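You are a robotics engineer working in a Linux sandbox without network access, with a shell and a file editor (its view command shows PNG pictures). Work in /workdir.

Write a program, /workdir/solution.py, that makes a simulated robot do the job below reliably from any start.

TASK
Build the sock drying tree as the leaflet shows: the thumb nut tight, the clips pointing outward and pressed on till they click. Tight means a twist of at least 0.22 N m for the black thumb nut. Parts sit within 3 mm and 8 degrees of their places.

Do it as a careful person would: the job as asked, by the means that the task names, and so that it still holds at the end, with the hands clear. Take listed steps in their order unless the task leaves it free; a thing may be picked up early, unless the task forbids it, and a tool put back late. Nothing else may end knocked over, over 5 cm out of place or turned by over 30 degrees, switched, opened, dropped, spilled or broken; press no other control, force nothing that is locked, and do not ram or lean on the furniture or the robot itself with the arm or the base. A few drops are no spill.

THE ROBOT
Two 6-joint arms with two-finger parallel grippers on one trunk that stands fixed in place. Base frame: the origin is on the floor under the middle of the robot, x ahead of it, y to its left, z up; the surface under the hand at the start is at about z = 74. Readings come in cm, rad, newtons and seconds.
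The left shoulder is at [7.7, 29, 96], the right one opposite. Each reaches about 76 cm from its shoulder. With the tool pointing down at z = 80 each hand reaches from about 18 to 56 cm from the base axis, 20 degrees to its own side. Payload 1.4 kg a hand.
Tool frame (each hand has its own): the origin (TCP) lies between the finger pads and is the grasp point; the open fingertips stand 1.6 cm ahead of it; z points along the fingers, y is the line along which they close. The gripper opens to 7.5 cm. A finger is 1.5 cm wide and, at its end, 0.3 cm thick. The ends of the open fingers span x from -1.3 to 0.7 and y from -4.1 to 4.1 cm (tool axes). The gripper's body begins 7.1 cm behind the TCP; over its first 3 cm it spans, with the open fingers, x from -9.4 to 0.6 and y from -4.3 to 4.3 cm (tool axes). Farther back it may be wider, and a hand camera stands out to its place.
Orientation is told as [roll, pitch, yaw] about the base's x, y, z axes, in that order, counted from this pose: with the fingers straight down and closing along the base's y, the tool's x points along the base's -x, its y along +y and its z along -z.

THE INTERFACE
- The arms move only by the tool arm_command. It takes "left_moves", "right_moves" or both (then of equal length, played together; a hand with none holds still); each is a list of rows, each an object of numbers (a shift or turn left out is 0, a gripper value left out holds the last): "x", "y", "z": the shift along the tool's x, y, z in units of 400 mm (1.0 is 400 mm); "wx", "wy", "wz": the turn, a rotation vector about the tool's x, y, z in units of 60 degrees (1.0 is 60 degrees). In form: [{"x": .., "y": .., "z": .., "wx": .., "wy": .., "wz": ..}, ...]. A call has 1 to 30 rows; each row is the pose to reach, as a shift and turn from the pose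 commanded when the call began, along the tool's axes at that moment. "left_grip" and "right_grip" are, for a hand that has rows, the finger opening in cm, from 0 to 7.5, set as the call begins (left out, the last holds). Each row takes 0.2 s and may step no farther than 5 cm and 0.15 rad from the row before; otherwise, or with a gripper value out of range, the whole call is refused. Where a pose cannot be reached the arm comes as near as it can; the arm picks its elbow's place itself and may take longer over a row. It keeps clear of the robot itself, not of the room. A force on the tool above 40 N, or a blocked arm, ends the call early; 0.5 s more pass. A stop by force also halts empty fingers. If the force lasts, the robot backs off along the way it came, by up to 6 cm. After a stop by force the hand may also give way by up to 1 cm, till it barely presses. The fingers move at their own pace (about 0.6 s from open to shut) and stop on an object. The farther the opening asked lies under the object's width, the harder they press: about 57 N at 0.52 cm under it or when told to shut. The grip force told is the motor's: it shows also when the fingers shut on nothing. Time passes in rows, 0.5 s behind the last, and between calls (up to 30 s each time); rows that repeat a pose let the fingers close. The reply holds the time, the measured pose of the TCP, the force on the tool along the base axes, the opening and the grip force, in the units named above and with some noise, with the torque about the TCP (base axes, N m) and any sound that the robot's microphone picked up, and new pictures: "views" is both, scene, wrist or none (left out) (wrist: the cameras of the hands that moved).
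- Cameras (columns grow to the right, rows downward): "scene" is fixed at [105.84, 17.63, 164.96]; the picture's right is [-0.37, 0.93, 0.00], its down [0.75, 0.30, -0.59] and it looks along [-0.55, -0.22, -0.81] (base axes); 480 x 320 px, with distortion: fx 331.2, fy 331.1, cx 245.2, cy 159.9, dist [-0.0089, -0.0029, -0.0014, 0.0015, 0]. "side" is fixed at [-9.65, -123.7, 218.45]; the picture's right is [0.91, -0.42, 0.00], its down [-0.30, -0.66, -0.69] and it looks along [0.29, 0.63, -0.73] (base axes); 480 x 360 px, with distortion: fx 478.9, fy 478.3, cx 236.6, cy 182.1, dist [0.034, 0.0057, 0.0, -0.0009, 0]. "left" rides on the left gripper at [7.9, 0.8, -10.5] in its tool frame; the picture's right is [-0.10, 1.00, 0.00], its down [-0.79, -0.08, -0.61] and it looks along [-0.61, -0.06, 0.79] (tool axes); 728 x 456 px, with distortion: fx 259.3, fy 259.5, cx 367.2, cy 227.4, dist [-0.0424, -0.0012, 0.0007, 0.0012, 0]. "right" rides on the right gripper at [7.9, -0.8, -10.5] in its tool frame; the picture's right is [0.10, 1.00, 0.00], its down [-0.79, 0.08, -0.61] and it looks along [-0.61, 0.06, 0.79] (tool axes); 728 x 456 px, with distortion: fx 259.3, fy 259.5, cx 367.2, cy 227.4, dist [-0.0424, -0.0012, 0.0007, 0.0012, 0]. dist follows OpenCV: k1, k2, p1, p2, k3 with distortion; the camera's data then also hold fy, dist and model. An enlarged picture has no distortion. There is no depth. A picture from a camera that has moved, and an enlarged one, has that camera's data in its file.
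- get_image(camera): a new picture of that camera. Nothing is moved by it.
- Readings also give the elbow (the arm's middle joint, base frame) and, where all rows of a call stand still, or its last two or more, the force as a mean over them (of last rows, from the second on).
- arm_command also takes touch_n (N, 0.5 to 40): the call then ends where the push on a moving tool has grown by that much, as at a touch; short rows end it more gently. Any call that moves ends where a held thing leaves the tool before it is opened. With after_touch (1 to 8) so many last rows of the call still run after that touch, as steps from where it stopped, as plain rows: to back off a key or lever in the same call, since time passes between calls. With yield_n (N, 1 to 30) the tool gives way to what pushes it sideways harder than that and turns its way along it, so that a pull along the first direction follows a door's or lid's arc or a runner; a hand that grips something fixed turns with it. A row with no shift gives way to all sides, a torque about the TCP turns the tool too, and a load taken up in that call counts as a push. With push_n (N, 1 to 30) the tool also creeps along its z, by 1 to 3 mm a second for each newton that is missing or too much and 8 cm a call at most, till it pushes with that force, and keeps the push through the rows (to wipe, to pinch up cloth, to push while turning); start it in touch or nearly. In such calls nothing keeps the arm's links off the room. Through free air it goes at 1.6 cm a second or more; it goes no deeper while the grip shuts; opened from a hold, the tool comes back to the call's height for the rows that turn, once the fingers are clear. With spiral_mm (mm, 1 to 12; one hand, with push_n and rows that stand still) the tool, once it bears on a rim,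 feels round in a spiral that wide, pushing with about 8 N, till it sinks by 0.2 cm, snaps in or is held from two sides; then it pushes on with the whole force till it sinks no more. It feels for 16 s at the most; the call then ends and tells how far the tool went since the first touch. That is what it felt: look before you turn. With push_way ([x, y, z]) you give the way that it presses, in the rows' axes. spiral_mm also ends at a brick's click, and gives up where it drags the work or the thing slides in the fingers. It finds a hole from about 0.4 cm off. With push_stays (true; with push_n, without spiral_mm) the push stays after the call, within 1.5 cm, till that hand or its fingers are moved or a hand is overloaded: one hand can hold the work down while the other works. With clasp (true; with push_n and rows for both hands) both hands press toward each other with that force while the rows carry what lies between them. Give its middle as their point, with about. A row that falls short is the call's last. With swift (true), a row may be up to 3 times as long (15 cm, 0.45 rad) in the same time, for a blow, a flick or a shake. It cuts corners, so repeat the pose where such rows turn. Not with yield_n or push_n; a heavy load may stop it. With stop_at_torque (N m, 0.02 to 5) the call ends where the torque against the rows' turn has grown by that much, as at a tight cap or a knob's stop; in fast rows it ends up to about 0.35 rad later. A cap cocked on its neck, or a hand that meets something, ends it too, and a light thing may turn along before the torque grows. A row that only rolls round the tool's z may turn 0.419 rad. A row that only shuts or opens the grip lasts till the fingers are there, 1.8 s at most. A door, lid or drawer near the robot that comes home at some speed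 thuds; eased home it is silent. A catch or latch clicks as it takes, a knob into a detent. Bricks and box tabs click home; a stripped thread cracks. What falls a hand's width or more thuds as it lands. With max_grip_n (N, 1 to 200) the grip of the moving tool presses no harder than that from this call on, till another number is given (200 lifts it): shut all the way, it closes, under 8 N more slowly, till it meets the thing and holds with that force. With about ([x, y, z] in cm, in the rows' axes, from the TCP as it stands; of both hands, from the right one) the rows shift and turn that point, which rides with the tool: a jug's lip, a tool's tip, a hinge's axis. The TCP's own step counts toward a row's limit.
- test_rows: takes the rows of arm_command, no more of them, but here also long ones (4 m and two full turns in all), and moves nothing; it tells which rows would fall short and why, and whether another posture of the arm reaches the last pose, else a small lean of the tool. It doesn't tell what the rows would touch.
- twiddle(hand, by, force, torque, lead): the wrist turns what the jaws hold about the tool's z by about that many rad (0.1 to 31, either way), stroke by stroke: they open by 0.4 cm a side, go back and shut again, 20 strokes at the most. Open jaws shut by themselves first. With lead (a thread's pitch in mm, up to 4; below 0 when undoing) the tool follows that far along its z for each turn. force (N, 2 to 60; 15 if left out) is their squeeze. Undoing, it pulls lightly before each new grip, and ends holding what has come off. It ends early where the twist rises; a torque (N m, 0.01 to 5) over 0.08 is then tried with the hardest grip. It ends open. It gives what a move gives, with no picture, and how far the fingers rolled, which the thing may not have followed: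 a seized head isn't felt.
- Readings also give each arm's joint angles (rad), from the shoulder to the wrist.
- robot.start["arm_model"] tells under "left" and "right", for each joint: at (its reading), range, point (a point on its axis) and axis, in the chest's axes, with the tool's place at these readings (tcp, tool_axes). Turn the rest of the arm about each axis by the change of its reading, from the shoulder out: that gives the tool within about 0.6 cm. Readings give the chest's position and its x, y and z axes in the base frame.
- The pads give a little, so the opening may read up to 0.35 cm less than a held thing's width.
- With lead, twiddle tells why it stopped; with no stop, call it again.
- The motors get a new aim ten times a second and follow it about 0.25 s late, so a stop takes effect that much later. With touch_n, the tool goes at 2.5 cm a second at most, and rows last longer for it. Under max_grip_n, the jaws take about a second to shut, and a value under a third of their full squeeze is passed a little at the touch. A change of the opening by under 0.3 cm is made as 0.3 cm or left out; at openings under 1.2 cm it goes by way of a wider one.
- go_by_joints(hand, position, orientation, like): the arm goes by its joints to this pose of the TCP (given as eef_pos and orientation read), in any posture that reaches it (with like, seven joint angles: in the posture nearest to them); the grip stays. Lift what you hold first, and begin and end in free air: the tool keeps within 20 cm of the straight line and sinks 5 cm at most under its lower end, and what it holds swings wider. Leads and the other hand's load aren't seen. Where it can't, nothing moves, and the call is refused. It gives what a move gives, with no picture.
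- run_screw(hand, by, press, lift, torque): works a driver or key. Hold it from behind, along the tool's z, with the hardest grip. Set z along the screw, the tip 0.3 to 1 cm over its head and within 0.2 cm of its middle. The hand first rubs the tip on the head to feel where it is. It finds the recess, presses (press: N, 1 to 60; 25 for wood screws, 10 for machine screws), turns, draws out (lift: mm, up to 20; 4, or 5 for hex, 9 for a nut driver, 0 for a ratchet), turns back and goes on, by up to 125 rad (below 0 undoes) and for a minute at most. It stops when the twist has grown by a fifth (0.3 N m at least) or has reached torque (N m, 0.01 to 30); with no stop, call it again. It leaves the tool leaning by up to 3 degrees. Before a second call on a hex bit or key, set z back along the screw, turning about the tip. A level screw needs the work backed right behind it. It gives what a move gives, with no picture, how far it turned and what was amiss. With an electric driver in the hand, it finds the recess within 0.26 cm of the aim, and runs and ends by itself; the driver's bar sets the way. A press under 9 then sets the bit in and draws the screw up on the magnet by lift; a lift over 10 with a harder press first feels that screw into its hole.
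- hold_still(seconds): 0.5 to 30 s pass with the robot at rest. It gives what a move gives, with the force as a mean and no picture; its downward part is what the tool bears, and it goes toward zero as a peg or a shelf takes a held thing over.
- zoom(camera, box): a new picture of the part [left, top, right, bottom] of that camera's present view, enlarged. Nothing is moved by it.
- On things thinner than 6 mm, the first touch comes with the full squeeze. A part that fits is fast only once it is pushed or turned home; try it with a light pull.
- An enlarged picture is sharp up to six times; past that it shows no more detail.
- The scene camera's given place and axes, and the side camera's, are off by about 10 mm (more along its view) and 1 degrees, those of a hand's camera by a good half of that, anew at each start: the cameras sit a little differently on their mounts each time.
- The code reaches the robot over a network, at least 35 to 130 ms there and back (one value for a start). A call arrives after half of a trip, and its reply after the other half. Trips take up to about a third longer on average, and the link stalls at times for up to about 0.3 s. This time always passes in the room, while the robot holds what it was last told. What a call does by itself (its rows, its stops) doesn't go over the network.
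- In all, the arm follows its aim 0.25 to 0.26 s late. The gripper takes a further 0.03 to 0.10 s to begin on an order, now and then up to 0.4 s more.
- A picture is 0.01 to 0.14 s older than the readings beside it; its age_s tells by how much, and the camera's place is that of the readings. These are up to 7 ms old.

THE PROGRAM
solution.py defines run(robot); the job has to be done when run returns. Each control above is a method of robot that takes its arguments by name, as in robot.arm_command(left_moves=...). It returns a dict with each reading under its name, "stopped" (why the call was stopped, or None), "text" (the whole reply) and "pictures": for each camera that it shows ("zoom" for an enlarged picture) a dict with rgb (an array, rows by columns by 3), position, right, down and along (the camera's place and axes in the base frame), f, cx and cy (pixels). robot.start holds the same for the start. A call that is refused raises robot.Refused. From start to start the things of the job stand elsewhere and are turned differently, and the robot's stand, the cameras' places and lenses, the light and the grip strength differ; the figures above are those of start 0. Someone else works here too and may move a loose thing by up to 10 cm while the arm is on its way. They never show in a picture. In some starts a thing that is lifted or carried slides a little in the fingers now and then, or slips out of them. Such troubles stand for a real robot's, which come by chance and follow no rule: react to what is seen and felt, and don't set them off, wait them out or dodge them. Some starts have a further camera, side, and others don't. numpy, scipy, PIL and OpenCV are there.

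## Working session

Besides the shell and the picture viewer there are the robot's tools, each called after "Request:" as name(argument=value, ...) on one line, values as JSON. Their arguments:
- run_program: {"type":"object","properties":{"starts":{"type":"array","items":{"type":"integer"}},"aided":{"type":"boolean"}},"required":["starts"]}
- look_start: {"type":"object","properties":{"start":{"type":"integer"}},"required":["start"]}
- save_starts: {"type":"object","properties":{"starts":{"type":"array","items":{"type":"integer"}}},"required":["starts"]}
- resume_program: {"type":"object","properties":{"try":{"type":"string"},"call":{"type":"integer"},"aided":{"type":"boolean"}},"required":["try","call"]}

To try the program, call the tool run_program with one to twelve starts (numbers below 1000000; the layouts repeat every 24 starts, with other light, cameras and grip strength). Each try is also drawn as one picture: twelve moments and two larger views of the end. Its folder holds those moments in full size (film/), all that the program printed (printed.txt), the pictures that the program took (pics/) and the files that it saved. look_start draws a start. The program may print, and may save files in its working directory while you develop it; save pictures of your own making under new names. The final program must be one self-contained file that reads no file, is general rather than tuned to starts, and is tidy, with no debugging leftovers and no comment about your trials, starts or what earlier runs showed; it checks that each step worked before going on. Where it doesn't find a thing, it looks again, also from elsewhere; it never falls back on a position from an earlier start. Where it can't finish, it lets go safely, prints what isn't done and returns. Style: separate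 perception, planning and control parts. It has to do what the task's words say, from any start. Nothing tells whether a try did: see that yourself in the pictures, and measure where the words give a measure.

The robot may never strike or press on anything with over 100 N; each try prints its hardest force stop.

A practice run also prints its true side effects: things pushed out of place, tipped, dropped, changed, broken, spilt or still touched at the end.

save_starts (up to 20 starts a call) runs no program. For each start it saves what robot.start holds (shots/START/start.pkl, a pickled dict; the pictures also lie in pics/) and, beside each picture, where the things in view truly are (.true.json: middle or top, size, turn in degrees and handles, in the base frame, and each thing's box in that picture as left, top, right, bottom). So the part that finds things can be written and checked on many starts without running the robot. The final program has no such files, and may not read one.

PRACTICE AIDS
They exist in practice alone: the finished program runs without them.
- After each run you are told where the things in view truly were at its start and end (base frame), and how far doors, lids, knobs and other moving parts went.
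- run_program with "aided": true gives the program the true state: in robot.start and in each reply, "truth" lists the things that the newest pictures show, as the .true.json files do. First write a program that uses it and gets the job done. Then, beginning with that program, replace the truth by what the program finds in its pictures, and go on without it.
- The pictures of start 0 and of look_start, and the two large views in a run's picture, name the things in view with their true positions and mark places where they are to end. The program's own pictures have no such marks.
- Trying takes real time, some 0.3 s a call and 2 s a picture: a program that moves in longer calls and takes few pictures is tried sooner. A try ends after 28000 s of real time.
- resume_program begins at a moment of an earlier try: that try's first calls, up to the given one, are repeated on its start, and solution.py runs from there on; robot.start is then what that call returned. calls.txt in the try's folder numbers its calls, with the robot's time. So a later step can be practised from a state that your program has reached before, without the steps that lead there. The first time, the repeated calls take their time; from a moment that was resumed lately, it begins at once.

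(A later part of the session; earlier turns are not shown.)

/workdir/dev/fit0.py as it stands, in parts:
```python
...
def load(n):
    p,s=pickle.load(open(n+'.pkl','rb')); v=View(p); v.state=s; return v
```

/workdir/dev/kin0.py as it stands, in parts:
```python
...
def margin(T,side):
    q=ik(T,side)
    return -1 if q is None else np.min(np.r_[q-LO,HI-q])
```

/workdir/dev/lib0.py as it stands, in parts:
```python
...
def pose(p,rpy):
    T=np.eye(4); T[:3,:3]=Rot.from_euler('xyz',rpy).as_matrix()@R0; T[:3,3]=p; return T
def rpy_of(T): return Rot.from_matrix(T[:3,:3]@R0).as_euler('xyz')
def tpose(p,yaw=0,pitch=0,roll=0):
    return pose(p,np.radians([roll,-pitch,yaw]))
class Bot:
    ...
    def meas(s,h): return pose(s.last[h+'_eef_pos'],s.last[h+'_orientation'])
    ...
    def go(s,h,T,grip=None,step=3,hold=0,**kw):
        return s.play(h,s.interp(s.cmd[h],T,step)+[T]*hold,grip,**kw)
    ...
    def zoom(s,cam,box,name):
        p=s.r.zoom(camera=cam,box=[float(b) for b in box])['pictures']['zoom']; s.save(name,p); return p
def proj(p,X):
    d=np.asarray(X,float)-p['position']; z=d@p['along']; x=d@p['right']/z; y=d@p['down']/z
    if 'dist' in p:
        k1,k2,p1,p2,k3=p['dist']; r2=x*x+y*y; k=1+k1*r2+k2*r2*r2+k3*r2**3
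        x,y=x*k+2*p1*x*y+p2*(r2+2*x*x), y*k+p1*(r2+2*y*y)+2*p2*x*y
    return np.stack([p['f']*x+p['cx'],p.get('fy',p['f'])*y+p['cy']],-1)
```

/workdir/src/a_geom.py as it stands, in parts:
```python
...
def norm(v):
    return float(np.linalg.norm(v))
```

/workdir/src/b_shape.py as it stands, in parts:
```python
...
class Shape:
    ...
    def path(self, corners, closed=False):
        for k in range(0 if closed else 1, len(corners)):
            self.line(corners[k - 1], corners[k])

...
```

```bash
cd /workdir; cat dev/lib0.py; cat dev/kin0.py; cat dev/pmodels.py; cat dev/fit0.py
```

```text
import numpy as np, cv2, pickle
from scipy.spatial.transform import Rotation as Rot
R0=np.diag([-1.,1,-1])
def pose(p,rpy):
    T=np.eye(4); T[:3,:3]=Rot.from_euler('xyz',rpy).as_matrix()@R0; T[:3,3]=p; return T
def rpy_of(T): return Rot.from_matrix(T[:3,:3]@R0).as_euler('xyz')
def tpose(p,yaw=0,pitch=0,roll=0):
    return pose(p,np.radians([roll,-pitch,yaw]))
class Bot:
    def __init__(s,robot):
        s.r=robot; s.last=robot.start; s.cmd={h:s.meas(h) for h in ('left','right')}; s.log=[]; s.n=0
    def meas(s,h): return pose(s.last[h+'_eef_pos'],s.last[h+'_orientation'])
    def rows(s,A,Ts):
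        out=[]
        for T in Ts:
            D=np.linalg.inv(A)@T; w=Rot.from_matrix(D[:3,:3]).as_rotvec()/np.radians(60); t=D[:3,3]/40
            out.append(dict(x=t[0],y=t[1],z=t[2],wx=w[0],wy=w[1],wz=w[2]))
        return [{k:float(v) for k,v in o.items()} for o in out]
    def interp(s,A,B,step=3,ang=0.12,n=None):
        w=Rot.from_matrix(B[:3,:3]@A[:3,:3].T).as_rotvec(); d=B[:3,3]-A[:3,3]
        n=n or max(1,int(np.ceil(max(np.linalg.norm(d)/step,np.linalg.norm(w)/ang))))
        Ts=[]
        for i in range(1,n+1):
            T=np.eye(4); T[:3,:3]=Rot.from_rotvec(w*i/n).as_matrix()@A[:3,:3]; T[:3,3]=A[:3,3]+d*i/n; Ts.append(T)
        return Ts
    def play(s,h,Ts,grip=None,**kw):
        for i in range(0,len(Ts),30):
            c=Ts[i:i+30]; a={h+'_moves':s.rows(s.cmd[h],c)}
            if grip is not None: a[h+'_grip']=grip
            s.last=s.r.arm_command(**a,**kw); s.cmd[h]=c[-1]
            s.log.append((h,c[-1],{k:v for k,v in s.last.items() if k!='pictures'}))
            if s.last['stopped']:
                print('STOP',s.last['text']); s.cmd[h]=s.meas(h); break
        return s.last
    def go(s,h,T,grip=None,step=3,hold=0,**kw):
        return s.play(h,s.interp(s.cmd[h],T,step)+[T]*hold,grip,**kw)
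    def err(s,h):
        M=s.meas(h); C=s.cmd[h]
        return np.round(M[:3,3]-C[:3,3],2), np.round(np.degrees(Rot.from_matrix(M[:3,:3]@C[:3,:3].T).as_rotvec()),2)
    def save(s,name,p):
        pickle.dump((p,{k:v for k,v in s.last.items() if k!='pictures'}),open(name+'.pkl','wb'))
        cv2.imwrite(name+'.png',p['rgb'][:,:,::-1])
    def img(s,cam,name):
        p=s.r.get_image(camera=cam)['pictures'][cam]; s.save(name,p); return p
    def zoom(s,cam,box,name):
        p=s.r.zoom(camera=cam,box=[float(b) for b in box])['pictures']['zoom']; s.save(name,p); return p
def proj(p,X):
    d=np.asarray(X,float)-p['position']; z=d@p['along']; x=d@p['right']/z; y=d@p['down']/z
    if 'dist' in p:
        k1,k2,p1,p2,k3=p['dist']; r2=x*x+y*y; k=1+k1*r2+k2*r2*r2+k3*r2**3
        x,y=x*k+2*p1*x*y+p2*(r2+2*x*x), y*k+p1*(r2+2*y*y)+2*p2*x*y
    return np.stack([p['f']*x+p['cx'],p.get('fy',p['f'])*y+p['cy']],-1)
import numpy as np
from scipy.spatial.transform import Rotation as Rot
L1,L2,L3,L4,OFF,RAD,BEND=26.4,25.22,7.39,16.63,4.4,2.0,0.2402
LO=np.array([-2.58,-1.536,0.30,-1.536,-1.536,-2.059]); HI=np.array([2.58,2.059,3.054,1.536,1.536,2.059])
def ik(T,side):
    R=T[:3,:3]; P=T[:3,3]-R@np.array([OFF,0,L4])-np.array([6,30*side,96])
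    a=np.arctan2(P[1],P[0]); er=np.array([np.cos(a),np.sin(a),0]); et=np.array([-np.sin(a),np.cos(a),0])
    z=R[:,2]; q5=np.arcsin(z@et); pit=np.arctan2(z@er,z[2])%(2*np.pi)
    r=P@er-RAD-L3*np.sin(pit); h=P[2]-L3*np.cos(pit)
    c=(r*r+h*h-L1*L1-L2*L2)/(2*L1*L2)
    if abs(c)>1: return None
    e=np.arccos(c); q2=np.arctan2(r,h)-np.arctan2(L2*np.sin(e),L1+L2*np.cos(e)); q3=e+BEND
    x0=er*np.cos(pit)-np.array([0,0,1])*np.sin(pit); y0=np.cross(z,x0)
    q6=np.arctan2(R[:,0]@y0,R[:,0]@x0)
    return np.array([a,q2,q3,pit-q2-q3,q5,q6])
def margin(T,side):
    q=ik(T,side)
    return -1 if q is None else np.min(np.r_[q-LO,HI-q])
# parametric models for dimension fitting
exec(open('/workdir/src/a_geom.py').read()); exec(open('/workdir/src/b_shape.py').read())
class PShape(Shape):
    counts=None
    def __init__(s,c,sp,counts=None):
        super().__init__(c,sp); s.given=counts; s.counts=[]
    def _shares(s,length,least=1):
        n=s.given[len(s.counts)] if s.given else max(least,round(length/s.spacing))
        s.counts.append(n); return (np.arange(n)+.5)/n
    def hull(s,c):
        if not s.given: super().hull(c)
def hub(p,c=None):
    s=PShape('yellow',0.3,c)
    s.ring(6.6,p['t']); s.ring(6.6,p['tb']); s.rod(6.6,p['tb'],p['t']); s.cylinder(6.5,0,p['f'])
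    s.rod(p['rs'],p['f'],p['hs']); s.ring(p['rs'],p['hs']); s.path(hexagon(p['af'],p['h']),True)
    for k in range(6):
        Y=upright((0,0,0),(30+60*k)*DEG)
        o=[(p['b0'],-p['w0']),(p['b1'],-p['w1']),(p['b1'],p['w1']),(p['b0'],p['w0'])]
        top=apply(Y,[(x,y,p['hb']) for x,y in o]); s.path(top,True); s.prism(top[:,:2],p['f'],p['hb'])
        s.path(apply(Y,[(x,y,p['f']) for x,y in o]),True)
        at=p['rp']*heading(60*k*DEG)[:2]; s.ring(p['pr'],p['hp'],at); s.cylinder(p['pr'],p['f'],p['hp'],at)
    return s
HUB=dict(t=.5,tb=.05,f=.6,rs=1.0,hs=4.1,h=4.2,af=1.05,b0=3.0,b1=3.8,w0=.85,w1=1.35,hb=1.5,rp=1.9,pr=.2,hp=1.9)
def arm(p,c=None):
    s=PShape('green',0.12,c); w=p['w']; a=math.asin(w/p['re'])
    s.ring(p['re'],p['he'],span=(a,2*np.pi-a)); s.ring(p['re'],0,span=(a,2*np.pi-a)); s.flank(p['re'],0,p['he']); s.cylinder(p['re'],0,min(p['he'],p['hh'])); s.ring(p['rh'],p['hh'])
    prof=[(p['x0'],p['z0']),(3,p['z1']),(4.4,p['z2']),(5.8,p['z3']),(p['x1'],p['z4'])]
    L=10-p['re']
    for y in (w,-w):
        s.path([(x,y,z) for x,z in prof]); s.line((p['x0'],y,0),(L,y,0)); s.path([(p['x1'],y,p['z4']),(p['x1'],y,p['zl']),(L,y,p['zl']),(L,y,0)])
    for x,z in [(p['x1'],p['z4']),(L,p['zl']),(L,0)]: s.line((x,w,z),(x,-w,z))
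    for (x0,z0),(x1,z1) in zip(prof,prof[1:]): s.hull([(x,y,z) for y in (w,-w) for x,z in ((x0,0),(x0,z0),(x1,z1),(x1,0))])
    s.prism([(p['x1']-.1,w),(L,w),(L,-w),(p['x1']-.1,-w)],0,p['zl'])
    s.rod(p['rp'],p['zl'],p['zp']-.08,(p['xp'],0)); s.ring(p['rt'],p['zp'],(p['xp'],0))
    return s
ARM=dict(w=.6,re=.7,he=1.36,rh=.38,hh=1.4,x0=.5,z0=1.38,z1=1.38,z2=1.35,z3=1.2,z4=1.05,x1=7.6,zl=.4,rp=.22,zp=1.3,xp=8.6,rt=.17)
def clip(p,c=None):
    s=PShape('orange',0.08,c); h=1.2; L=5.7-p['re']
    s.ring(p['re'],p['he'],span=(.9,2*np.pi-.9)); s.ring(p['re'],0,span=(.9,2*np.pi-.9)); s.flank(p['re'],0,p['he']); s.cylinder(p['re'],0,min(p['he'],p['hh'])); s.ring(p['rh'],p['hh'])
    o=[(p['x0'],p['w0']),(p['x1'],p['w1']),(L,p['w2'])]; o=o+[(x,-y) for x,y in o[::-1]]
    for z in (0,p['h']): s.path([(x,y,z) for x,y in o])
    for x,y in o[1:-1]: s.line((x,y,0),(x,y,p['h']))
    s.prism(o,0,p['h']-.01)
    for g in (1,-1):
        s.line((p['s0'],g*p['sw'],p['h']),(2.2,g*p['sw'],p['h']))
        s.path([(p['xd']-p['d']+.1,g*.1,p['h']),(p['xd'],g*p['d'],p['h']),(p['xd']+p['d']-.06,g*.06,p['h'])])
    s.line((p['s0'],p['sw'],p['h']),(p['s0'],-p['sw'],p['h']))
    return s
CLIP=dict(re=.62,he=1.2,h=1.2,rh=.27,hh=1.15,x0=.45,w0=.55,x1=3.5,w1=.7,w2=.3,s0=.6,sw=.08,xd=3.0,d=.3)
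def blue(p,c=None):
    s=PShape('blue',0.15,c)
    s.ring(2.8,0); s.ring(2.8,p['t']); s.rod(2.8,0,p['t']); s.rod(p['ro'],p['t'],p['h']); s.ring(p['ro'],p['h']); s.ring(p['ri'],p['h']); s.ring(p['ro'],p['t'])
    return s
BLUE=dict(t=.4,ro=1.45,ri=1.03,h=2.4)
def drip(p,c=None):
    s=PShape('white',0.3,c)
    s.ring(6.15,p['hr']); s.ring(p['rr'],p['hr']); s.ring(p['rb'],0); s.ring(p['rf'],p['f']); s.cylinder(p['rb'],0,p['f'])
    for k in range(24):
        a=[k*15*DEG,(k+1)*15*DEG]
        s.hull([r*heading(t)+z*UP for t in a for r,z in ((6.15,p['hr']),(p['rr'],p['hr']),(p['rb'],0),(p['rf'],0))])
    s.rod(p['ro'],p['f'],p['h']); s.ring(p['ro'],p['h']); s.ring(p['ri'],p['h']); s.ring(p['ro'],p['f'])
    return s
DRIP=dict(hr=1.4,rr=5.85,rb=6.0,rf=5.7,f=.3,ro=1.35,ri=.78,h=3.0)
import sys,pickle; sys.path.insert(0,'/workdir/dev')
from pmodels import *
from scipy.ndimage import gaussian_filter1d
from scipy.optimize import least_squares
class View:
    def __init__(s,p):
        s.rgb=p['rgb']; s.f=np.array([p['f'],p.get('fy',p['f'])]); s.c=np.array([p['cx'],p['cy']]); s.dist=p.get('dist')
        s.T=np.eye(4); u,_,vt=np.linalg.svd(np.c_[p['right'],p['down'],p['along']]); s.T[:3,:3]=u@vt; s.T[:3,3]=p['position']
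        s.img=s.rgb.astype(np.float32); b=cv2.GaussianBlur(s.img,(0,0),.8)/255; hs=cv2.cvtColor(b,cv2.COLOR_RGB2HSV); m=(hs[...,0]<38)&(hs[...,0]>10)&(hs[...,1]>.15)&(hs[...,1]<.6)&(hs[...,2]>.25); t=np.median(b[m],0); g=np.array([1.25,1,.78])/(t/t[1]); s.hsv=cv2.cvtColor((b*g).astype(np.float32),cv2.COLOR_RGB2HSV)
    def px(s,X):
        x=X[:,0]/X[:,2]; y=X[:,1]/X[:,2]
        if s.dist is not None:
            k1,k2,p1,p2,k3=s.dist; r2=x*x+y*y; k=1+k1*r2+k2*r2*r2
            x,y=x*k+2*p1*x*y+p2*(r2+2*x*x), y*k+p1*(r2+2*y*y)+2*p2*x*y
        return np.c_[x,y]*s.f+s.c
    def mask(s,c):
        h,sa,v=s.hsv.transpose(2,0,1)
        m={'yellow':(h>36)&(h<65)&(sa>.5),'green':(h>100)&(h<190)&(sa>.15),'blue':(h>200)&(h<260)&(sa>.35),'orange':(h<30)&(sa>.6),'white':(sa<.2)&(v>.35),'dark':v<.22,'grey':(sa<.15)&(v<.5)}[c]
        return m.astype(np.float32)
def samples(v,sh,T):
    eye=inverse(T)[:3,3]; P,D=sh.edges(eye)
    vis=sh.first_hit(eye,P,-0.012)>1
    X=apply(T,P); u=v.px(X); t=v.px(apply(T,P+.01*D))-u; ln=np.linalg.norm(t,axis=1)+1e-12; t/=ln[:,None]; n=np.c_[-t[:,1],t[:,0]]
    H,W=v.rgb.shape[:2]; vis&=(u[:,0]>4)&(u[:,0]<W-5)&(u[:,1]>4)&(u[:,1]<H-5)&(ln>.003*v.f[0]/X[:,2])
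    side=np.cross(P-eye,D); side/=np.linalg.norm(side,axis=1)[:,None]
    side*=np.sign(((v.px(apply(T,P+.01*side))-u)*n).sum(1))[:,None]
    a=np.isinf(sh.first_hit(eye,P+.04*side)); b=np.isinf(sh.first_hit(eye,P-.04*side))
    out=a.astype(int)-b
    return np.nonzero(vis)[0],P,u,n,out
def prof(img,u,n,R):
    k=np.arange(-R,R+1,.5); t=np.c_[n[:,1],-n[:,0]]; o=0
    for j in (-1.5,0,1.5):
        q=(u[:,None]+j*t[:,None]+k[None,:,None]*n[:,None]).astype(np.float32)
        o=o+cv2.remap(img,q[...,0],q[...,1],cv2.INTER_LINEAR,borderMode=cv2.BORDER_REPLICATE)/3
    return k,o
def measure(v,sh,T,R,mode):
    i,P,u,n,out=samples(v,sh,T)
    if mode=='mask':
        i=i[out[i]!=0]; k,p=prof(v.mask(sh.colour),u[i],n[i],R+3); g=-gaussian_filter1d(p,3,axis=1,order=1)*out[i][:,None]*1000; thr=20
    else:
        k,p=prof(v.img,u[i],n[i],R+3); g=np.linalg.norm(gaussian_filter1d(p,1.6,axis=1,order=1),axis=2)*2; thr=4
    pk=np.zeros_like(g); pk[:,1:-1]=np.where((g[:,1:-1]>=g[:,:-2])&(g[:,1:-1]>g[:,2:]),g[:,1:-1],0)
    sc=pk*np.exp(-.5*(k/R*1.3)**2)*(np.abs(k)<=R); j=sc.argmax(1).clip(1,len(k)-2); r=np.arange(len(i))
    a,b,c=g[r,j-1],g[r,j],g[r,j+1]; d=k[j]+.25*(a-c)/np.minimum(a-2*b+c,-1e-6); ok=(sc[r,j]>0)&(b>thr)
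    i,d=i[ok],d[ok]
    return i,u[i]+d[:,None]*n[i],n[i],np.minimum(b[ok]/12,1),ok.mean()
def resid(v,sh,T,m):
    P,_=sh.edges(inverse(T)[:3,3]); return ((v.px(apply(T,P[m[0]]))-m[1])*m[2]).sum(1)*m[3]
def fit(v,sh,T,sched=(('mask',30),('mask',15),('mask',8),('mask',4),('e',4),('e',3),('e',2),('e',2)),T0=None,sig=(2,2,2,.1,.1,.1)):
    T0=T if T0 is None else T0
    for mode,R in sched:
        m=measure(v,sh,T,R,mode); sc=max(.4,R/5)
        for it in range(3):
            r=resid(v,sh,T,m); J=np.array([(resid(v,sh,nudged(T,e*1e-4),m)-r)/1e-4 for e in np.eye(6)]).T
            w=1/(1+(r/sc)**2)/(sc*4)**2; L=np.diag(1/np.array(sig)**2)
            T=nudged(T,-np.linalg.solve(J.T@(w[:,None]*J)+L,J.T@(w*r)+L@between(T0,T)))
    return T,m,r
def centre(v,sh,T):
    for _ in range(2):
        i,P,u,n,out=samples(v,sh,T); M=np.zeros(v.rgb.shape[:2],np.uint8); cv2.fillConvexPoly(M,cv2.convexHull(v.px(apply(T,P)).astype(np.int32)),1)
        c0=np.argwhere(M).mean(0)[::-1]; nl,lab,st,cen=cv2.connectedComponentsWithStats(cv2.morphologyEx(v.mask(sh.colour).astype(np.uint8),cv2.MORPH_CLOSE,np.ones((13,13))))
        k=1+np.argmin([np.linalg.norm(cen[j]-c0)+(1e3 if st[j,4]<.25*M.sum() else 0) for j in range(1,nl)])
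        d=(cen[k]-c0)/v.f; T=pose((0,0,0),(-d[1],d[0],0))@T
    return T
def draw(v,sh,T,S=2,im=None):
    i,P,u,n,out=samples(v,sh,T)
    if im is None: im=cv2.resize(v.rgb[:,:,::-1],None,fx=S,fy=S,interpolation=cv2.INTER_CUBIC)
    for j in i: cv2.circle(im,tuple(np.round(((u[j]+.5)*S-.5)*8).astype(int).tolist()),8,(255,0,255) if out[j] else (255,255,0),-1,cv2.LINE_AA,3)
    return im
def joint(views,Ts,fn,p,fixed=(),iters=6,Rs=(6,5,4,3,2,2)):
    keys=[k for k in p if k not in fixed]; p=dict(p); p0=dict(p)
    for R in Rs:
        sh=fn(p); ms=[measure(v,sh,T,R,'e') for v,T in zip(views,Ts)]; sc=max(.4,R/5)
        for it in range(3):
            s0=fn(p,sh.counts); ds=[fn({**p,k:p[k]+1e-4},sh.counts) for k in keys]; n=len(keys)+6*len(Ts); A=np.eye(n)*1e-2; A[len(keys):,len(keys):]+=np.diag([1,1,1,3000,3000,3000]*len(Ts)); b=np.zeros(n); rs=[]
            A[:len(keys),:len(keys)]+=np.eye(len(keys))*300
            for a,(v,T,m) in enumerate(zip(views,Ts,ms)):
                r=resid(v,s0,T,m); J=np.zeros((len(r),n)); rs.append(r)
                for j,d in enumerate(ds): J[:,j]=(resid(v,d,T,m)-r)/1e-4
                for j,e in enumerate(np.eye(6)): J[:,len(keys)+6*a+j]=(resid(v,s0,nudged(T,e*1e-4),m)-r)/1e-4
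                w=1/(1+(r/sc)**2); A+=J.T@(w[:,None]*J); b+=J.T@(w*r)
            x=-np.linalg.solve(A,b)
            for j,k in enumerate(keys): p[k]+=x[j]
            Ts=[nudged(T,x[len(keys)+6*a:][:6]) for a,T in enumerate(Ts)]
    print({k:round(float(x),3) for k,x in p.items()},'med',[round(float(np.median(np.abs(r))),2) for r in rs])
    return Ts,p
def load(n):
    p,s=pickle.load(open(n+'.pkl','rb')); v=View(p); v.state=s; return v
```

```bash
cd /workdir; cat dev/t_err2.py; cat solution.py; cat dev/mont.py; cat shots/0/*.true.json | head -c 3000; ls shots/0 shots/0/pics
```

```text
from fit0 import *
import lib0
np.set_printoptions(precision=2,suppress=True,linewidth=160)
res=pickle.load(open('err.pkl','rb'))
from kin0 import *
def fk(q,side,links=False):
    T=pose((6,30*side,96),(0,0,q[0])); F=[(T[:3,3],T[:3,2])]
    T=T@pose((RAD,0,0),(0,q[1],0)); F.append((T[:3,3],T[:3,1]))
    T=T@pose((0,0,L1),(0,q[2]-BEND,0)); F.append((T[:3,3],T[:3,1]))
    T=T@pose((0,0,L2),(0,q[3]+BEND,0)); F.append((T[:3,3],T[:3,1]))
    T=T@pose((0,0,L3),(-q[4],0,0)); F.append((T[:3,3],-T[:3,0]))
    T=T@pose((0,0,0),(0,0,q[5])); F.append((T[:3,3],T[:3,2]))
    T=T@pose((OFF,0,L4))
    return (T,F) if links else T
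for (st,h),(W,obs) in res.items():
    sd=1 if h=='left' else -1
    tools=[lib0.pose(s[h+'_eef_pos'],s[h+'_orientation']) for _,_,s in obs]; qs=[ik(T,sd) for T in tools]
    M=inverse(tools[0])@obs[0][0]
    def grav(q):
        T,F=fk(q,sd,True); ms=[(F[2][0]*.5+F[1][0]*.5,1.5),(F[2][0]*.5+F[3][0]*.5,1.0),(F[4][0],.85),(apply(T,(-4.4,0,-9)),.7)]
        return np.array([sum(np.cross(c-p,(0,0,-m*.098))@a for k,(c,m) in enumerate(ms) if k>=[0,0,1,2,3,3][j]) for j,(p,a) in enumerate(F)])
    G=[grav(q) for q in qs]
    def model(x,terms):
        out=[]
        for k,((C,T,s),q) in enumerate(zip(obs,qs)):
            d=x[:6]*terms[0]+x[6:12]*G[k]*terms[1]+x[27:33]*np.sign(q-qs[k-1])*terms[3]
            Tt=fk(q+d,sd)
            if terms[2]: Tt=Tt@pose(x[21:24]*0,x[24:27]*0)
            Wm=Tt@M@pose(x[12:15],x[15:18])@T
            e=between(nudged(W,np.r_[x[18:21],0,0,x[21]]),Wm)
            if h=='right': e[3:]=np.r_[-Wm[1,2],Wm[0,2],0]
            out.append(e)
        return np.array(out)
    print(st,h,'raw rms',np.sqrt((model(np.zeros(33),(0,0,0,0))**2).mean(0))*[10,10,10,57,57,57])
    for terms in ((0,0,0,0),(1,0,0,0),(1,1,0,0),(1,1,0,1)):
        sg=np.r_[[.05]*6,[.01]*6,[.5]*3,[.02]*3,[.04,.04,.02],.006,[1]*5,[.01]*6]
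        r=least_squares(lambda x:np.r_[(model(x,terms)/[.03,.03,.03,.002,.002,.002]).ravel(),x/sg],np.zeros(33),loss='soft_l1')
        x=r.x; e=model(x,terms)
        print('  ',terms,'rms mm/deg',np.sqrt((e**2).mean(0))*[10,10,10,57,57,57],'off',x[:6]*57.3,'sag',x[6:12]*57.3,'cam',x[12:15],x[15:18]*57.3,'bl',x[27:]*57.3 if terms[3] else '')
import sys; sys.path.insert(0,'/workdir/dev')
from lib0 import *
from kin0 import *
def run(robot):
    b=Bot(robot)
    def campose(h):
        p=robot.start['pictures'][h]; C0=np.eye(4); C0[:3,:3]=np.c_[p['right'],p['down'],p['along']]; C0[:3,3]=p['position']
        C=b.meas(h)@np.linalg.inv(pose(robot.start[h+'_eef_pos'],robot.start[h+'_orientation']))@C0
        return dict(p,right=C[:3,0],down=C[:3,1],along=C[:3,2],position=C[:3,3])
    def z(h,name,X,rad):
        p=campose(h); u=proj(p,X); d=(np.array(X)-p['position'])@p['along']; s=max(rad/d*p['f'],38)
        b.zoom(h,[max(0,u[0]-s*1.6),max(0,u[1]-s),min(728,u[0]+s*1.6),min(456,u[1]+s)],name)
    def view(h,name,X,rad,yaw,tilt,off,roll=0):
        sd=1 if h=='left' else -1
        T=tpose([0,0,0],yaw,tilt,roll); T[:3,3]=np.array(X)-T[:3,:3]@np.array(off)
        m=margin(T,sd)
        if m<0.02 or T[2,3]<78: print(name,'unreachable',m,T[:3,3]); return
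        b.go(h,T,step=4); z(h,name,X,rad)
    b.go('left',tpose([32,14,90],-85,30),grip=7.5)
    for nm,yaw,g in (('side',5,7.5),('frontA',95,7.5),('frontB',95,1.2),('obl',50,1.2),('back',-80,1.2)):
        b.go('right',tpose([33,-20,90],yaw,0),grip=g,hold=3)
        z('left',nm,(b.meas('right')@[-2,0,-9,1])[:3],15)
        z('left',nm+'_tip',(b.meas('right')@[-1,0,-2,1])[:3],5)
    b.img('left','beam')
    b.go('left',tpose([30,35,96]))
    b.go('right',tpose([33,-25,99],30,10),grip=7.5)
    S=np.array([45,-7,74.])
    k=0
    for yaw,tilt,off in [(30,20,(3,0,12)),(30,45,(0,0,14)),(70,35,(0,0,14)),(0,30,(0,0,14)),(40,5,(6,0,11))]:
        view('right','stand%d'%k,S+[0,0,12],15,yaw,tilt,off); z('right','top%d'%k,S+[0,0,15],4); k+=1
    view('right','standlow',S+[0,0,9],14,30,48,(-3,0,14))
    k=0
    for yaw,tilt,off in [(0,20,(2,0,7)),(0,0,(5,0,5)),(0,42,(0,0,6)),(-50,25,(1,0,6))]:
        view('right','nut%d'%k,[47,-32,75],3,yaw,tilt,off); k+=1
#!/usr/bin/env python3
# usage: mont.py cols width files...
import sys, cv2, numpy as np, os
def mont(files, cols, w, out='/workdir/v.png'):
    ims=[]
    for f in files:
        im=cv2.imread(f) if isinstance(f,str) else f
        im=cv2.resize(im,(w,int(im.shape[0]*w/im.shape[1])),interpolation=cv2.INTER_AREA if w<im.shape[1] else cv2.INTER_CUBIC)
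        if isinstance(f,str): cv2.putText(im,os.path.basename(f)[:-4],(3,14),0,0.5,(0,255,255),1)
        ims.append(im)
    h=max(i.shape[0] for i in ims); rows=-(-len(ims)//cols)
    M=np.zeros((rows*h,cols*w,3),np.uint8)
    for k,i in enumerate(ims): M[k//cols*h:k//cols*h+i.shape[0],k%cols*w:k%cols*w+w]=i
    cv2.imwrite(out,M)
if __name__=='__main__': mont(sys.argv[3:],int(sys.argv[1]),int(sys.argv[2]))
shots/0:
pics
start.pkl

shots/0/pics:
000_left.json
000_left.png
000_left.true.json
000_right.json
000_right.png
000_right.true.json
000_scene.json
000_scene.png
000_scene.true.json
000_side.json
000_side.png
000_side.true.jsoncat: 'shots/0/*.true.json': No such file or directory
```

View /workdir/start0/pics/000_scene.png

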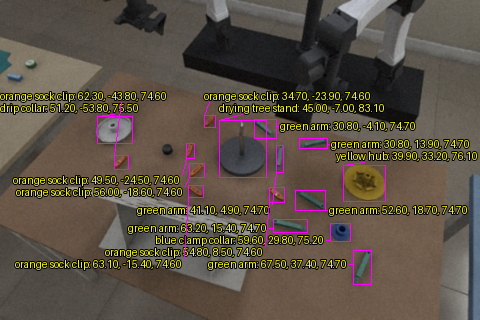

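```bash
cd /workdir; cat shots/0/pics/000_scene.true.json | python3 -c "
import json,sys
d=json.load(sys.stdin)
print(type(d))
for t in (d if isinstance(d,list) else d.get('things',d)): print(t)
"; ls runs/010_start0 runs/010_start0/pics; python3 dev/mont.py 3 560 runs/010_start0/stand{0,1,2,3}.png runs/010_start0/top{0,1,2,3}.png runs/010_start0/standlow.png
```

```text
<class 'dict'>
{'name': 'drying tree stand', 'centre': [45.0, -7.0, 83.1], 'size': [16.0, 16.0, 18.2], 'yaw': -90.0, 'tilt': 0, 'foot_top_z': [74.0, 92.2], 'box': [219, 120, 266, 177]}
{'name': 'drip collar', 'centre': [51.2, -53.8, 75.5], 'size': [12.3, 12.3, 3.0], 'yaw': -176.0, 'tilt': 0, 'foot_top_z': [74.0, 77.0], 'box': [97, 116, 132, 143]}
{'name': 'yellow hub', 'centre': [39.9, 33.2, 76.1], 'size': [13.2, 13.2, 4.2], 'yaw': -117.0, 'tilt': 0, 'foot_top_z': [74.0, 78.2], 'box': [343, 165, 385, 201]}
{'name': 'green arm', 'centre': [30.8, -4.1, 74.7], 'size': [10.0, 1.4, 1.4], 'yaw': 66.0, 'tilt': 0, 'foot_top_z': [74.0, 75.4], 'box': [254, 119, 276, 138]}
{'name': 'green arm', 'centre': [41.1, 4.9, 74.7], 'size': [10.0, 1.4, 1.4], 'yaw': 12.0, 'tilt': 0, 'foot_top_z': [74.0, 75.4], 'box': [276, 145, 283, 172]}
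{'name': 'green arm', 'centre': [52.6, 18.7, 74.7], 'size': [10.0, 1.4, 1.4], 'yaw': -106.0, 'tilt': 0, 'foot_top_z': [74.0, 75.4], 'box': [295, 190, 325, 210]}
{'name': 'green arm', 'centre': [67.5, 37.4, 74.7], 'size': [10.0, 1.4, 1.4], 'yaw': -11.0, 'tilt': 0, 'foot_top_z': [74.0, 75.4], 'box': [353, 250, 371, 284]}
{'name': 'green arm', 'centre': [30.8, 13.9, 74.7], 'size': [10.0, 1.4, 1.4], 'yaw': -54.0, 'tilt': 0, 'foot_top_z': [74.0, 75.4], 'box': [299, 138, 327, 148]}
{'name': 'green arm', 'centre': [63.2, 15.4, 74.7], 'size': [10.0, 1.4, 1.4], 'yaw': 98.0, 'tilt': 0, 'foot_top_z': [74.0, 75.4], 'box': [273, 219, 307, 232]}
{'name': 'blue clamp collar', 'centre': [59.6, 29.8, 75.2], 'size': [5.6, 5.6, 2.4], 'yaw': 164.0, 'tilt': 0, 'foot_top_z': [74.0, 76.4], 'box': [330, 223, 350, 241]}
{'name': 'orange sock clip', 'centre': [34.7, -23.9, 74.6], 'size': [5.7, 1.4, 1.2], 'yaw': -8.0, 'tilt': 0, 'foot_top_z': [74.0, 75.2], 'box': [204, 115, 215, 127]}
{'name': 'orange sock clip', 'centre': [54.8, 8.5, 74.6], 'size': [5.7, 1.4, 1.2], 'yaw': 67.0, 'tilt': 0, 'foot_top_z': [74.0, 75.2], 'box': [269, 187, 284, 202]}
{'name': 'orange sock clip', 'centre': [49.5, -24.5, 74.6], 'size': [5.7, 1.4, 1.2], 'yaw': 10.0, 'tilt': 0, 'foot_top_z': [74.0, 75.2], 'box': [186, 143, 194, 158]}
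{'name': 'orange sock clip', 'centre': [56.0, -18.6, 74.6], 'size': [5.7, 1.4, 1.2], 'yaw': -17.0, 'tilt': 0, 'foot_top_z': [74.0, 75.2], 'box': [189, 163, 204, 177]}
{'name': 'orange sock clip', 'centre': [62.3, -43.8, 74.6], 'size': [5.7, 1.4, 1.2], 'yaw': -9.0, 'tilt': 0, 'foot_top_z': [74.0, 75.2], 'box': [114, 155, 128, 169]}
{'name': 'orange sock clip', 'centre': [63.1, -15.4, 74.6], 'size': [5.7, 1.4, 1.2], 'yaw': 75.0, 'tilt': 0, 'foot_top_z': [74.0, 75.2], 'box': [188, 185, 203, 197]}
runs/010_start0:
back.pkl
back.png
back_tip.pkl
back_tip.png
beam.pkl
beam.png
calls.txt
film
film.png
frontA.pkl
frontA.png
frontA_tip.pkl
frontA_tip.png
frontB.pkl
frontB.png
frontB_tip.pkl
frontB_tip.png
nut0.pkl
nut0.png
nut1.pkl
nut1.png
nut2.pkl
nut2.png
nut3.pkl
nut3.png
obl.pkl
obl.png
obl_tip.pkl
obl_tip.png
pics
printed.txt
side.pkl
side.png
side_tip.pkl
side_tip.png
solution.py
stand0.pkl
stand0.png
stand1.pkl
stand1.png
stand2.pkl
stand2.png
stand3.pkl
stand3.png
standlow.pkl
standlow.png
top0.pkl
top0.png
top1.pkl
top1.png
top2.pkl
top2.png
top3.pkl
top3.png
top4.pkl
top4.png

runs/010_start0/pics:
000_left.json
000_left.png
000_right.json
000_right.png
000_scene.json
000_scene.png
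000_side.json
000_side.png
004_zoom.json
004_zoom.png
005_zoom.json
005_zoom.png
007_zoom.json
007_zoom.png
008_zoom.json
008_zoom.png
011_zoom.json
011_zoom.png
012_zoom.json
012_zoom.png
014_zoom.json
014_zoom.png
015_zoom.json
015_zoom.png
018_zoom.json
018_zoom.png
019_zoom.json
019_zoom.png
020_left.json
020_left.png
025_zoom.json
025_zoom.png
026_zoom.json
026_zoom.png
028_zoom.json
028_zoom.png
029_zoom.json
029_zoom.png
032_zoom.json
032_zoom.png
033_zoom.json
033_zoom.png
035_zoom.json
035_zoom.png
036_zoom.json
036_zoom.png
037_zoom.json
037_zoom.png
039_zoom.json
039_zoom.png
042_zoom.json
042_zoom.png
044_zoom.json
044_zoom.png
047_zoom.json
047_zoom.png
049_zoom.json
049_zoom.png
```

View /workdir/v.png

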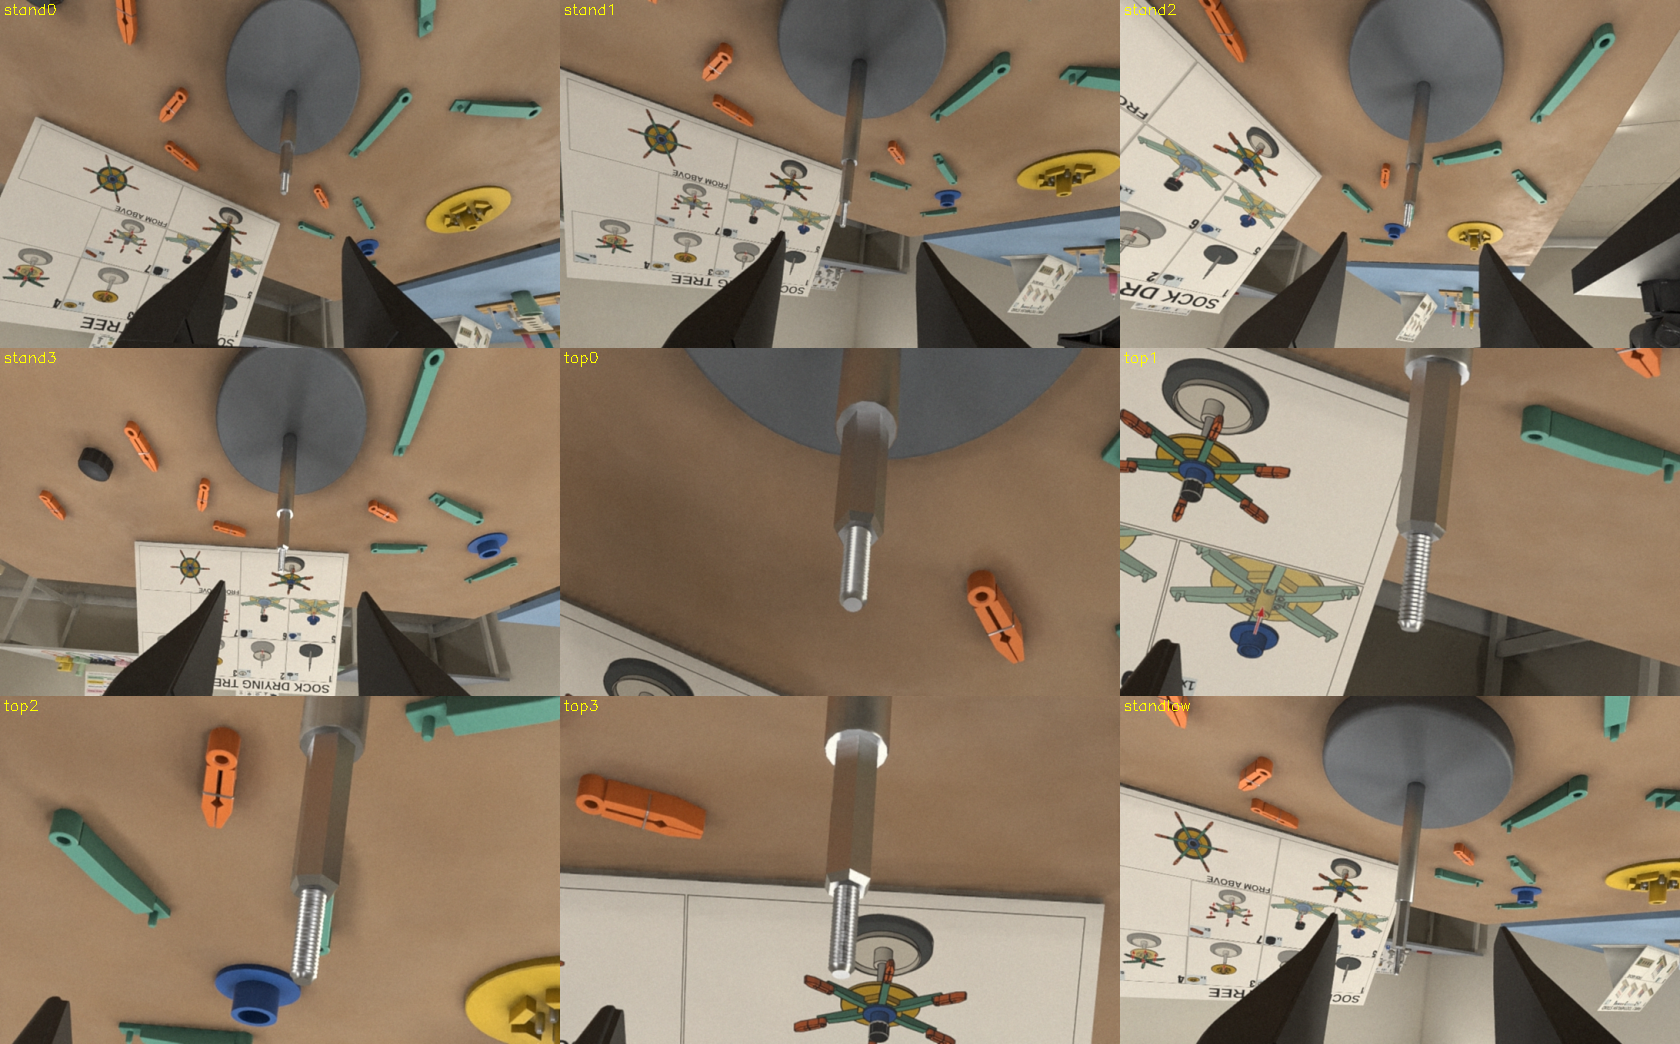

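```bash
cd /workdir; python3 dev/mont.py 3 560 runs/010_start0/{nut0,nut1,nut3,side,frontB,beam}.png shots/0/pics/000_side.png shots/5/pics/000_scene.png shots/9/pics/000_scene.png; ls runs/008_start0 runs/009_start0 | tr '\n' ' '; cat runs/008_start0/solution.py | head -40
```

```text
runs/008_start0: a.pkl a.png b.pkl b.png c.pkl c.png calls.txt d.pkl d.png film film.png pics printed.txt solution.py  runs/009_start0: c.pkl c.png calls.txt d.pkl d.png film film.png pics printed.txt solution.py import sys; sys.path.insert(0,'/workdir/dev')
from lib0 import *
from kin0 import *
def run(robot):
    b=Bot(robot); h='right'
    def rep(n):
        r=b.last; print(n,r[h+'_eef_pos'],*b.err(h),'F',r[h+'_force'],r.get(h+'_mean force'),r[h+'_torque'],r[h+'_grip_width'],r[h+'_finger_force'],r['stopped'])
    X=np.array([44.6,-7,86.5])
    b.go('left',tpose([28,38,96]))
    b.go(h,tpose([38,-12,98],30,10),grip=4)
    b.go(h,tpose(X+[-4,-2.3,6],30,10))
    b.go(h,tpose(X+[0,0,6],30,10)); b.zoom(h,[234,130,494,330],'a')
    b.go(h,tpose(X,30,10),step=1.5,hold=3); rep('down'); b.zoom(h,[234,130,494,330],'b')
    b.go(h,b.cmd[h],grip=0,hold=5); rep('grip'); print(b.last['text'])
    for dz in (1,2,3):
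        b.go(h,tpose(X+[0,0,dz],30,10),step=.5,hold=4); rep('lift')
    q=robot.start['pictures']['scene']; u=proj(q,[42,-10,82]); box=[u[0]-70,u[1]-50,u[0]+70,u[1]+50]
    b.zoom('scene',box,'c')
    b.go(h,tpose(X+[0,0,.5],30,10),step=.5,hold=4); rep('lower')
    for a in (40,50,60,70,80):
        b.go(h,tpose(X+[0,0,.5],a,10),step=.5,hold=4); rep('turn')
    b.go(h,tpose(X+[0,0,.5],30+40,10),step=.5,hold=4); rep('turn')
    for d in (1,3,5,7):
        b.go(h,tpose(X+[-d*.5,-d,.5],70,10),step=.5,hold=4); rep('drag')
    b.zoom('scene',box,'d')
    b.go(h,b.cmd[h],grip=4,hold=5); rep('open')
    b.go(h,tpose(X+[-3.5,-7,10],70,10))
```

View /workdir/v.png

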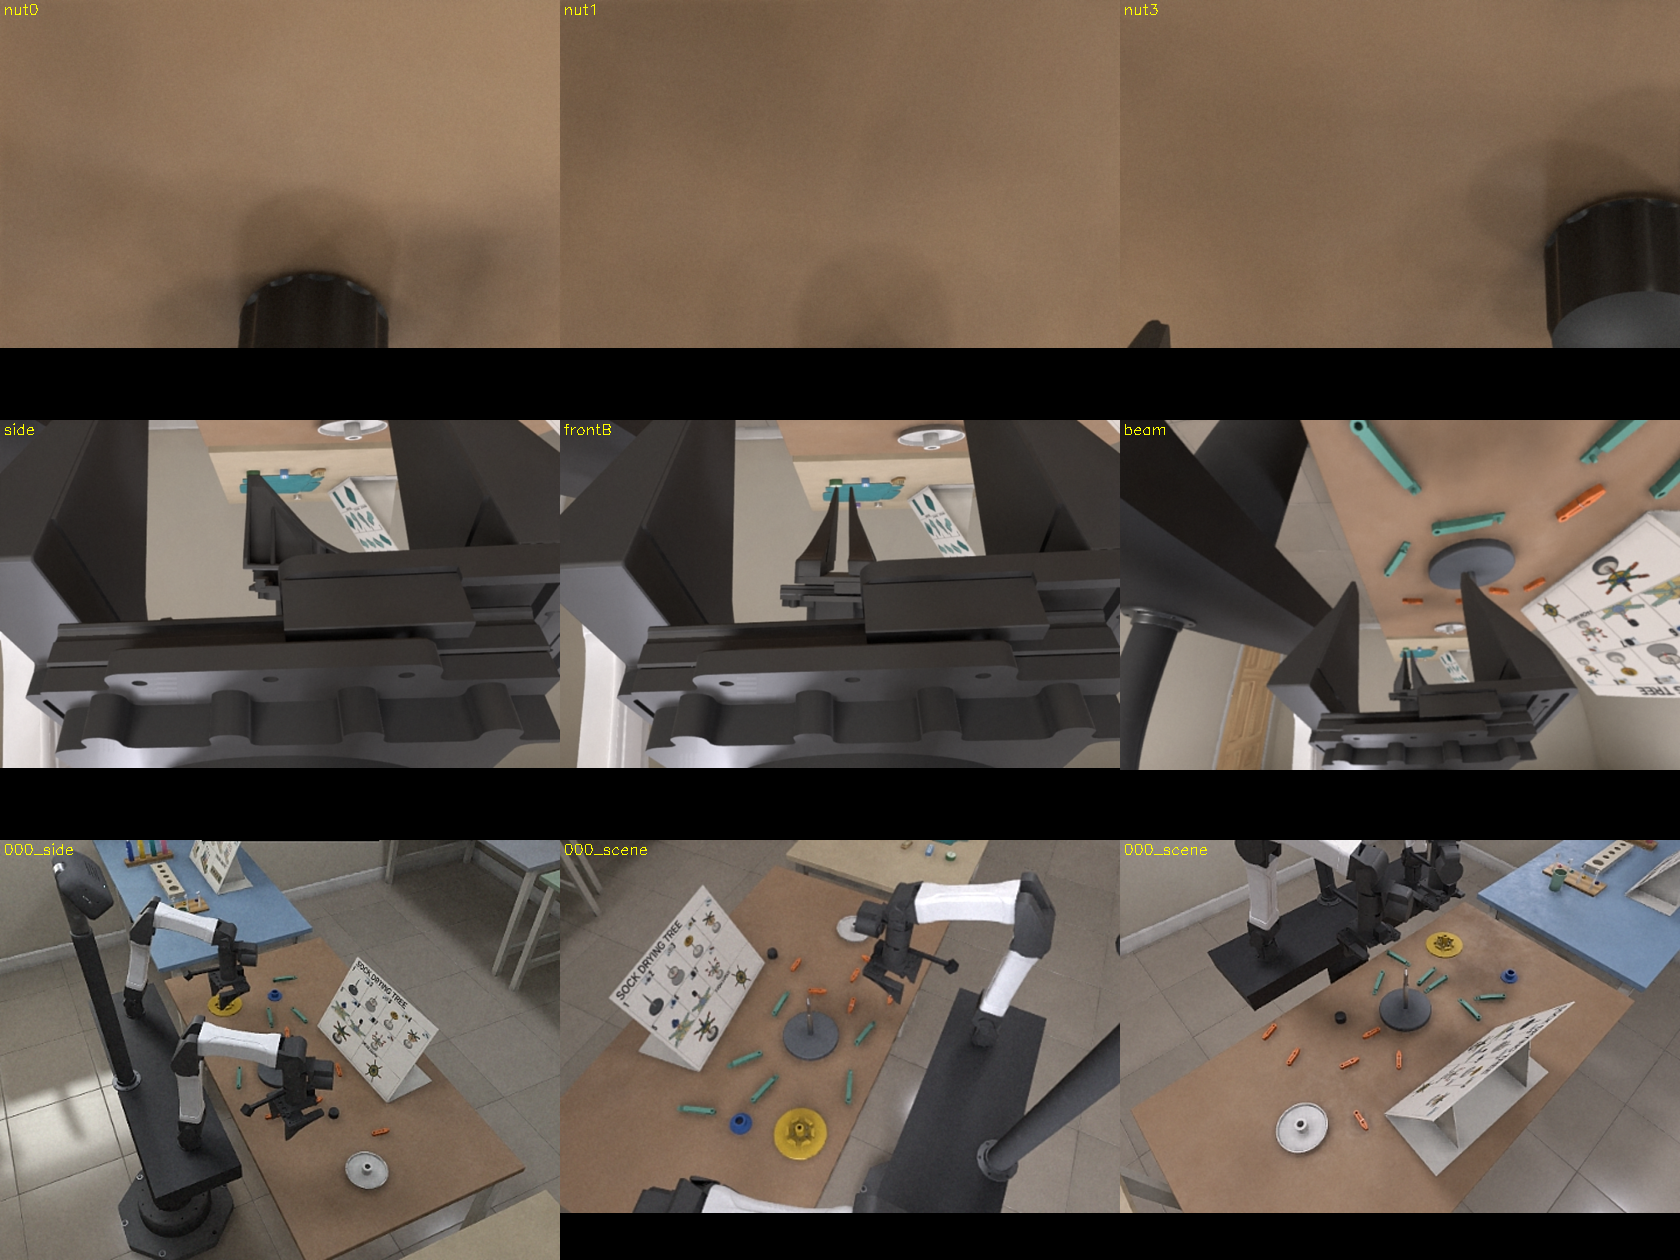

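```bash
cd /workdir; cat > dev/t_tri.py <<'E'
from fit0 import *
np.set_printoptions(precision=1,suppress=True)
def ray(p,u):
    d=np.array(p['along'])+np.array(p['right'])*(u[0]-p['cx'])/p['f']+np.array(p['down'])*(u[1]-p['cy'])/p['f']; return np.array(p['position']),d/np.linalg.norm(d)
def tri(rs):
    A=sum(np.eye(3)-np.outer(d,d) for o,d in rs); b=sum((np.eye(3)-np.outer(d,d))@o for o,d in rs); X=np.linalg.solve(A,b)
    return X,np.array([np.linalg.norm(np.cross(X-o,d)) for o,d in rs])
P=lambda s,c:pickle.load(open(f'/workdir/shots/{s}/start.pkl','rb'))['pictures'][c]
k=480/560
print('front',tri([ray(P(5,'scene'),(343,127)),ray(P(9,'scene'),(111,135)),ray(P(0,'side'),(207,279))]))
print('back',tri([ray(P(5,'scene'),(417,153)),ray(P(9,'scene'),(75,101)),ray(P(0,'side'),(137,307))]))
def onz(r,z): return r[0]+r[1]*(z-r[0][2])/r[1][2]
for s,c,x0,pts in ((5,'scene',560,[(699,1073),(765,962),(768,867),(880,907)]),(9,'scene',1120,[(1385,1114),(1130,1110),(1436,1176),(1548,1073)]),(0,'side',0,[(388,1103),(318,1027),(524,1168),(163,975),(318,940)])):
    print(s,[onz(ray(P(s,c),((x-x0)*k,(y-840)*k)),74) for x,y in pts])
E
cd dev; python3 t_tri.py; cd ..
cat > solution.py <<'E'
import sys; sys.path.insert(0,'/workdir/dev')
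from lib0 import *
from kin0 import *
import pickle
def run(robot):
    b=Bot(robot); h='right'; L=[]
    def rec(n):
        r=b.last; L.append((n,h,b.cmd[h].copy(),{k:v for k,v in r.items() if k!='pictures'}))
    def campose(h):
        p=robot.start['pictures'][h]; C0=np.eye(4); C0[:3,:3]=np.c_[p['right'],p['down'],p['along']]; C0[:3,3]=p['position']
        C=b.meas(h)@np.linalg.inv(pose(robot.start[h+'_eef_pos'],robot.start[h+'_orientation']))@C0
        return dict(p,right=C[:3,0],down=C[:3,1],along=C[:3,2],position=C[:3,3])
    def z(h,name,X,rad):
        p=campose(h); u=proj(p,X); d=(np.array(X)-p['position'])@p['along']; s=max(rad/d*p['f'],38)
        b.zoom(h,[max(0,u[0]-s*1.6),max(0,u[1]-s),min(728,u[0]+s*1.6),min(456,u[1]+s)],name)
    def view(h,name,X,rad,yaw,tilt,off,roll=0):
        sd=1 if h=='left' else -1
        T=tpose([0,0,0],yaw,tilt,roll); T[:3,3]=np.array(X)-T[:3,:3]@np.array(off)
        m=margin(T,sd)
        if m<0.02 or T[2,3]<78: print(name,'unreachable',m,T[:3,3]); return
        b.go(h,T,step=4); z(h,name,X,rad)
    rng=np.random.default_rng(0)
    def wander(n,T0):
        for i in range(n):
            T=T0.copy(); T[:3,3]+=rng.normal(0,1.5,3); T[:3,:3]=Rot.from_rotvec(rng.normal(0,.04,3)).as_matrix()@T[:3,:3]
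            b.go(h,T,hold=1); b.last=robot.hold_still(seconds=3); rec('w%d'%n)
    b.last=robot.hold_still(seconds=3); rec('start')
    wander(8,tpose([34,-36,92],10,5))
    T=tpose([36,-34,90],20,5)
    b.last=robot.go_by_joints(hand=h,position=T[:3,3].tolist(),orientation=rpy_of(T).tolist()); b.cmd[h]=T; print(b.last['text']); rec('gbj')
    b.last=robot.hold_still(seconds=3); rec('gbj2')
    wander(20,tpose([34,-36,90],10,5))
    k=0
    for yaw,tilt,off in [(0,20,(2,0,7)),(0,0,(6,0,5)),(0,42,(0,0,7)),(-50,25,(1,0,6))]:
        view('right','nut%d'%k,[50.5,-32.5,75],3.5,yaw,tilt,off); k+=1
    # press on the bare table, fingers shut
    b.go(h,tpose([38,-40,80],0,0),grip=0)
    for zz in (77.5,77,76.5,76,75.5,75,74,73,72,71):
        b.go(h,tpose([38,-40,zz],0,0),step=.5,hold=2); b.last=robot.hold_still(seconds=2); rec('press')
    b.go(h,tpose([38,-40,85],0,0))
    pickle.dump(L,open('log.pkl','wb'))
    print({k:v for k,v in b.last.items() if k not in('pictures','text')})
E
```

```text
front (array([ 17. , -42.6,  85.5]), array([3.3, 3.1, 1.2]))
back (array([ -6.5, -43.4,  85.4]), array([3.4, 3.3, 0.7]))
5 [array([74.9,  9.2, 74. ]), array([ 79.5, -32.4,  74. ]), array([103.7, -74. ,  74. ]), array([ 56.1, -72.1,  74. ])]
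9 [array([ 61.5, -35.7,  74. ]), array([ 14.4, -83.2,  74. ]), array([ 81.2, -37.2,  74. ]), array([84.2,  5.4, 74. ])]
0 [array([ 71.6, -35.3,  74. ]), array([67.5,  6.2, 74. ]), array([ 95. , -73.2,  74. ]), array([24.1, 60.1, 74. ]), array([93.3, 55.2, 74. ])]
```

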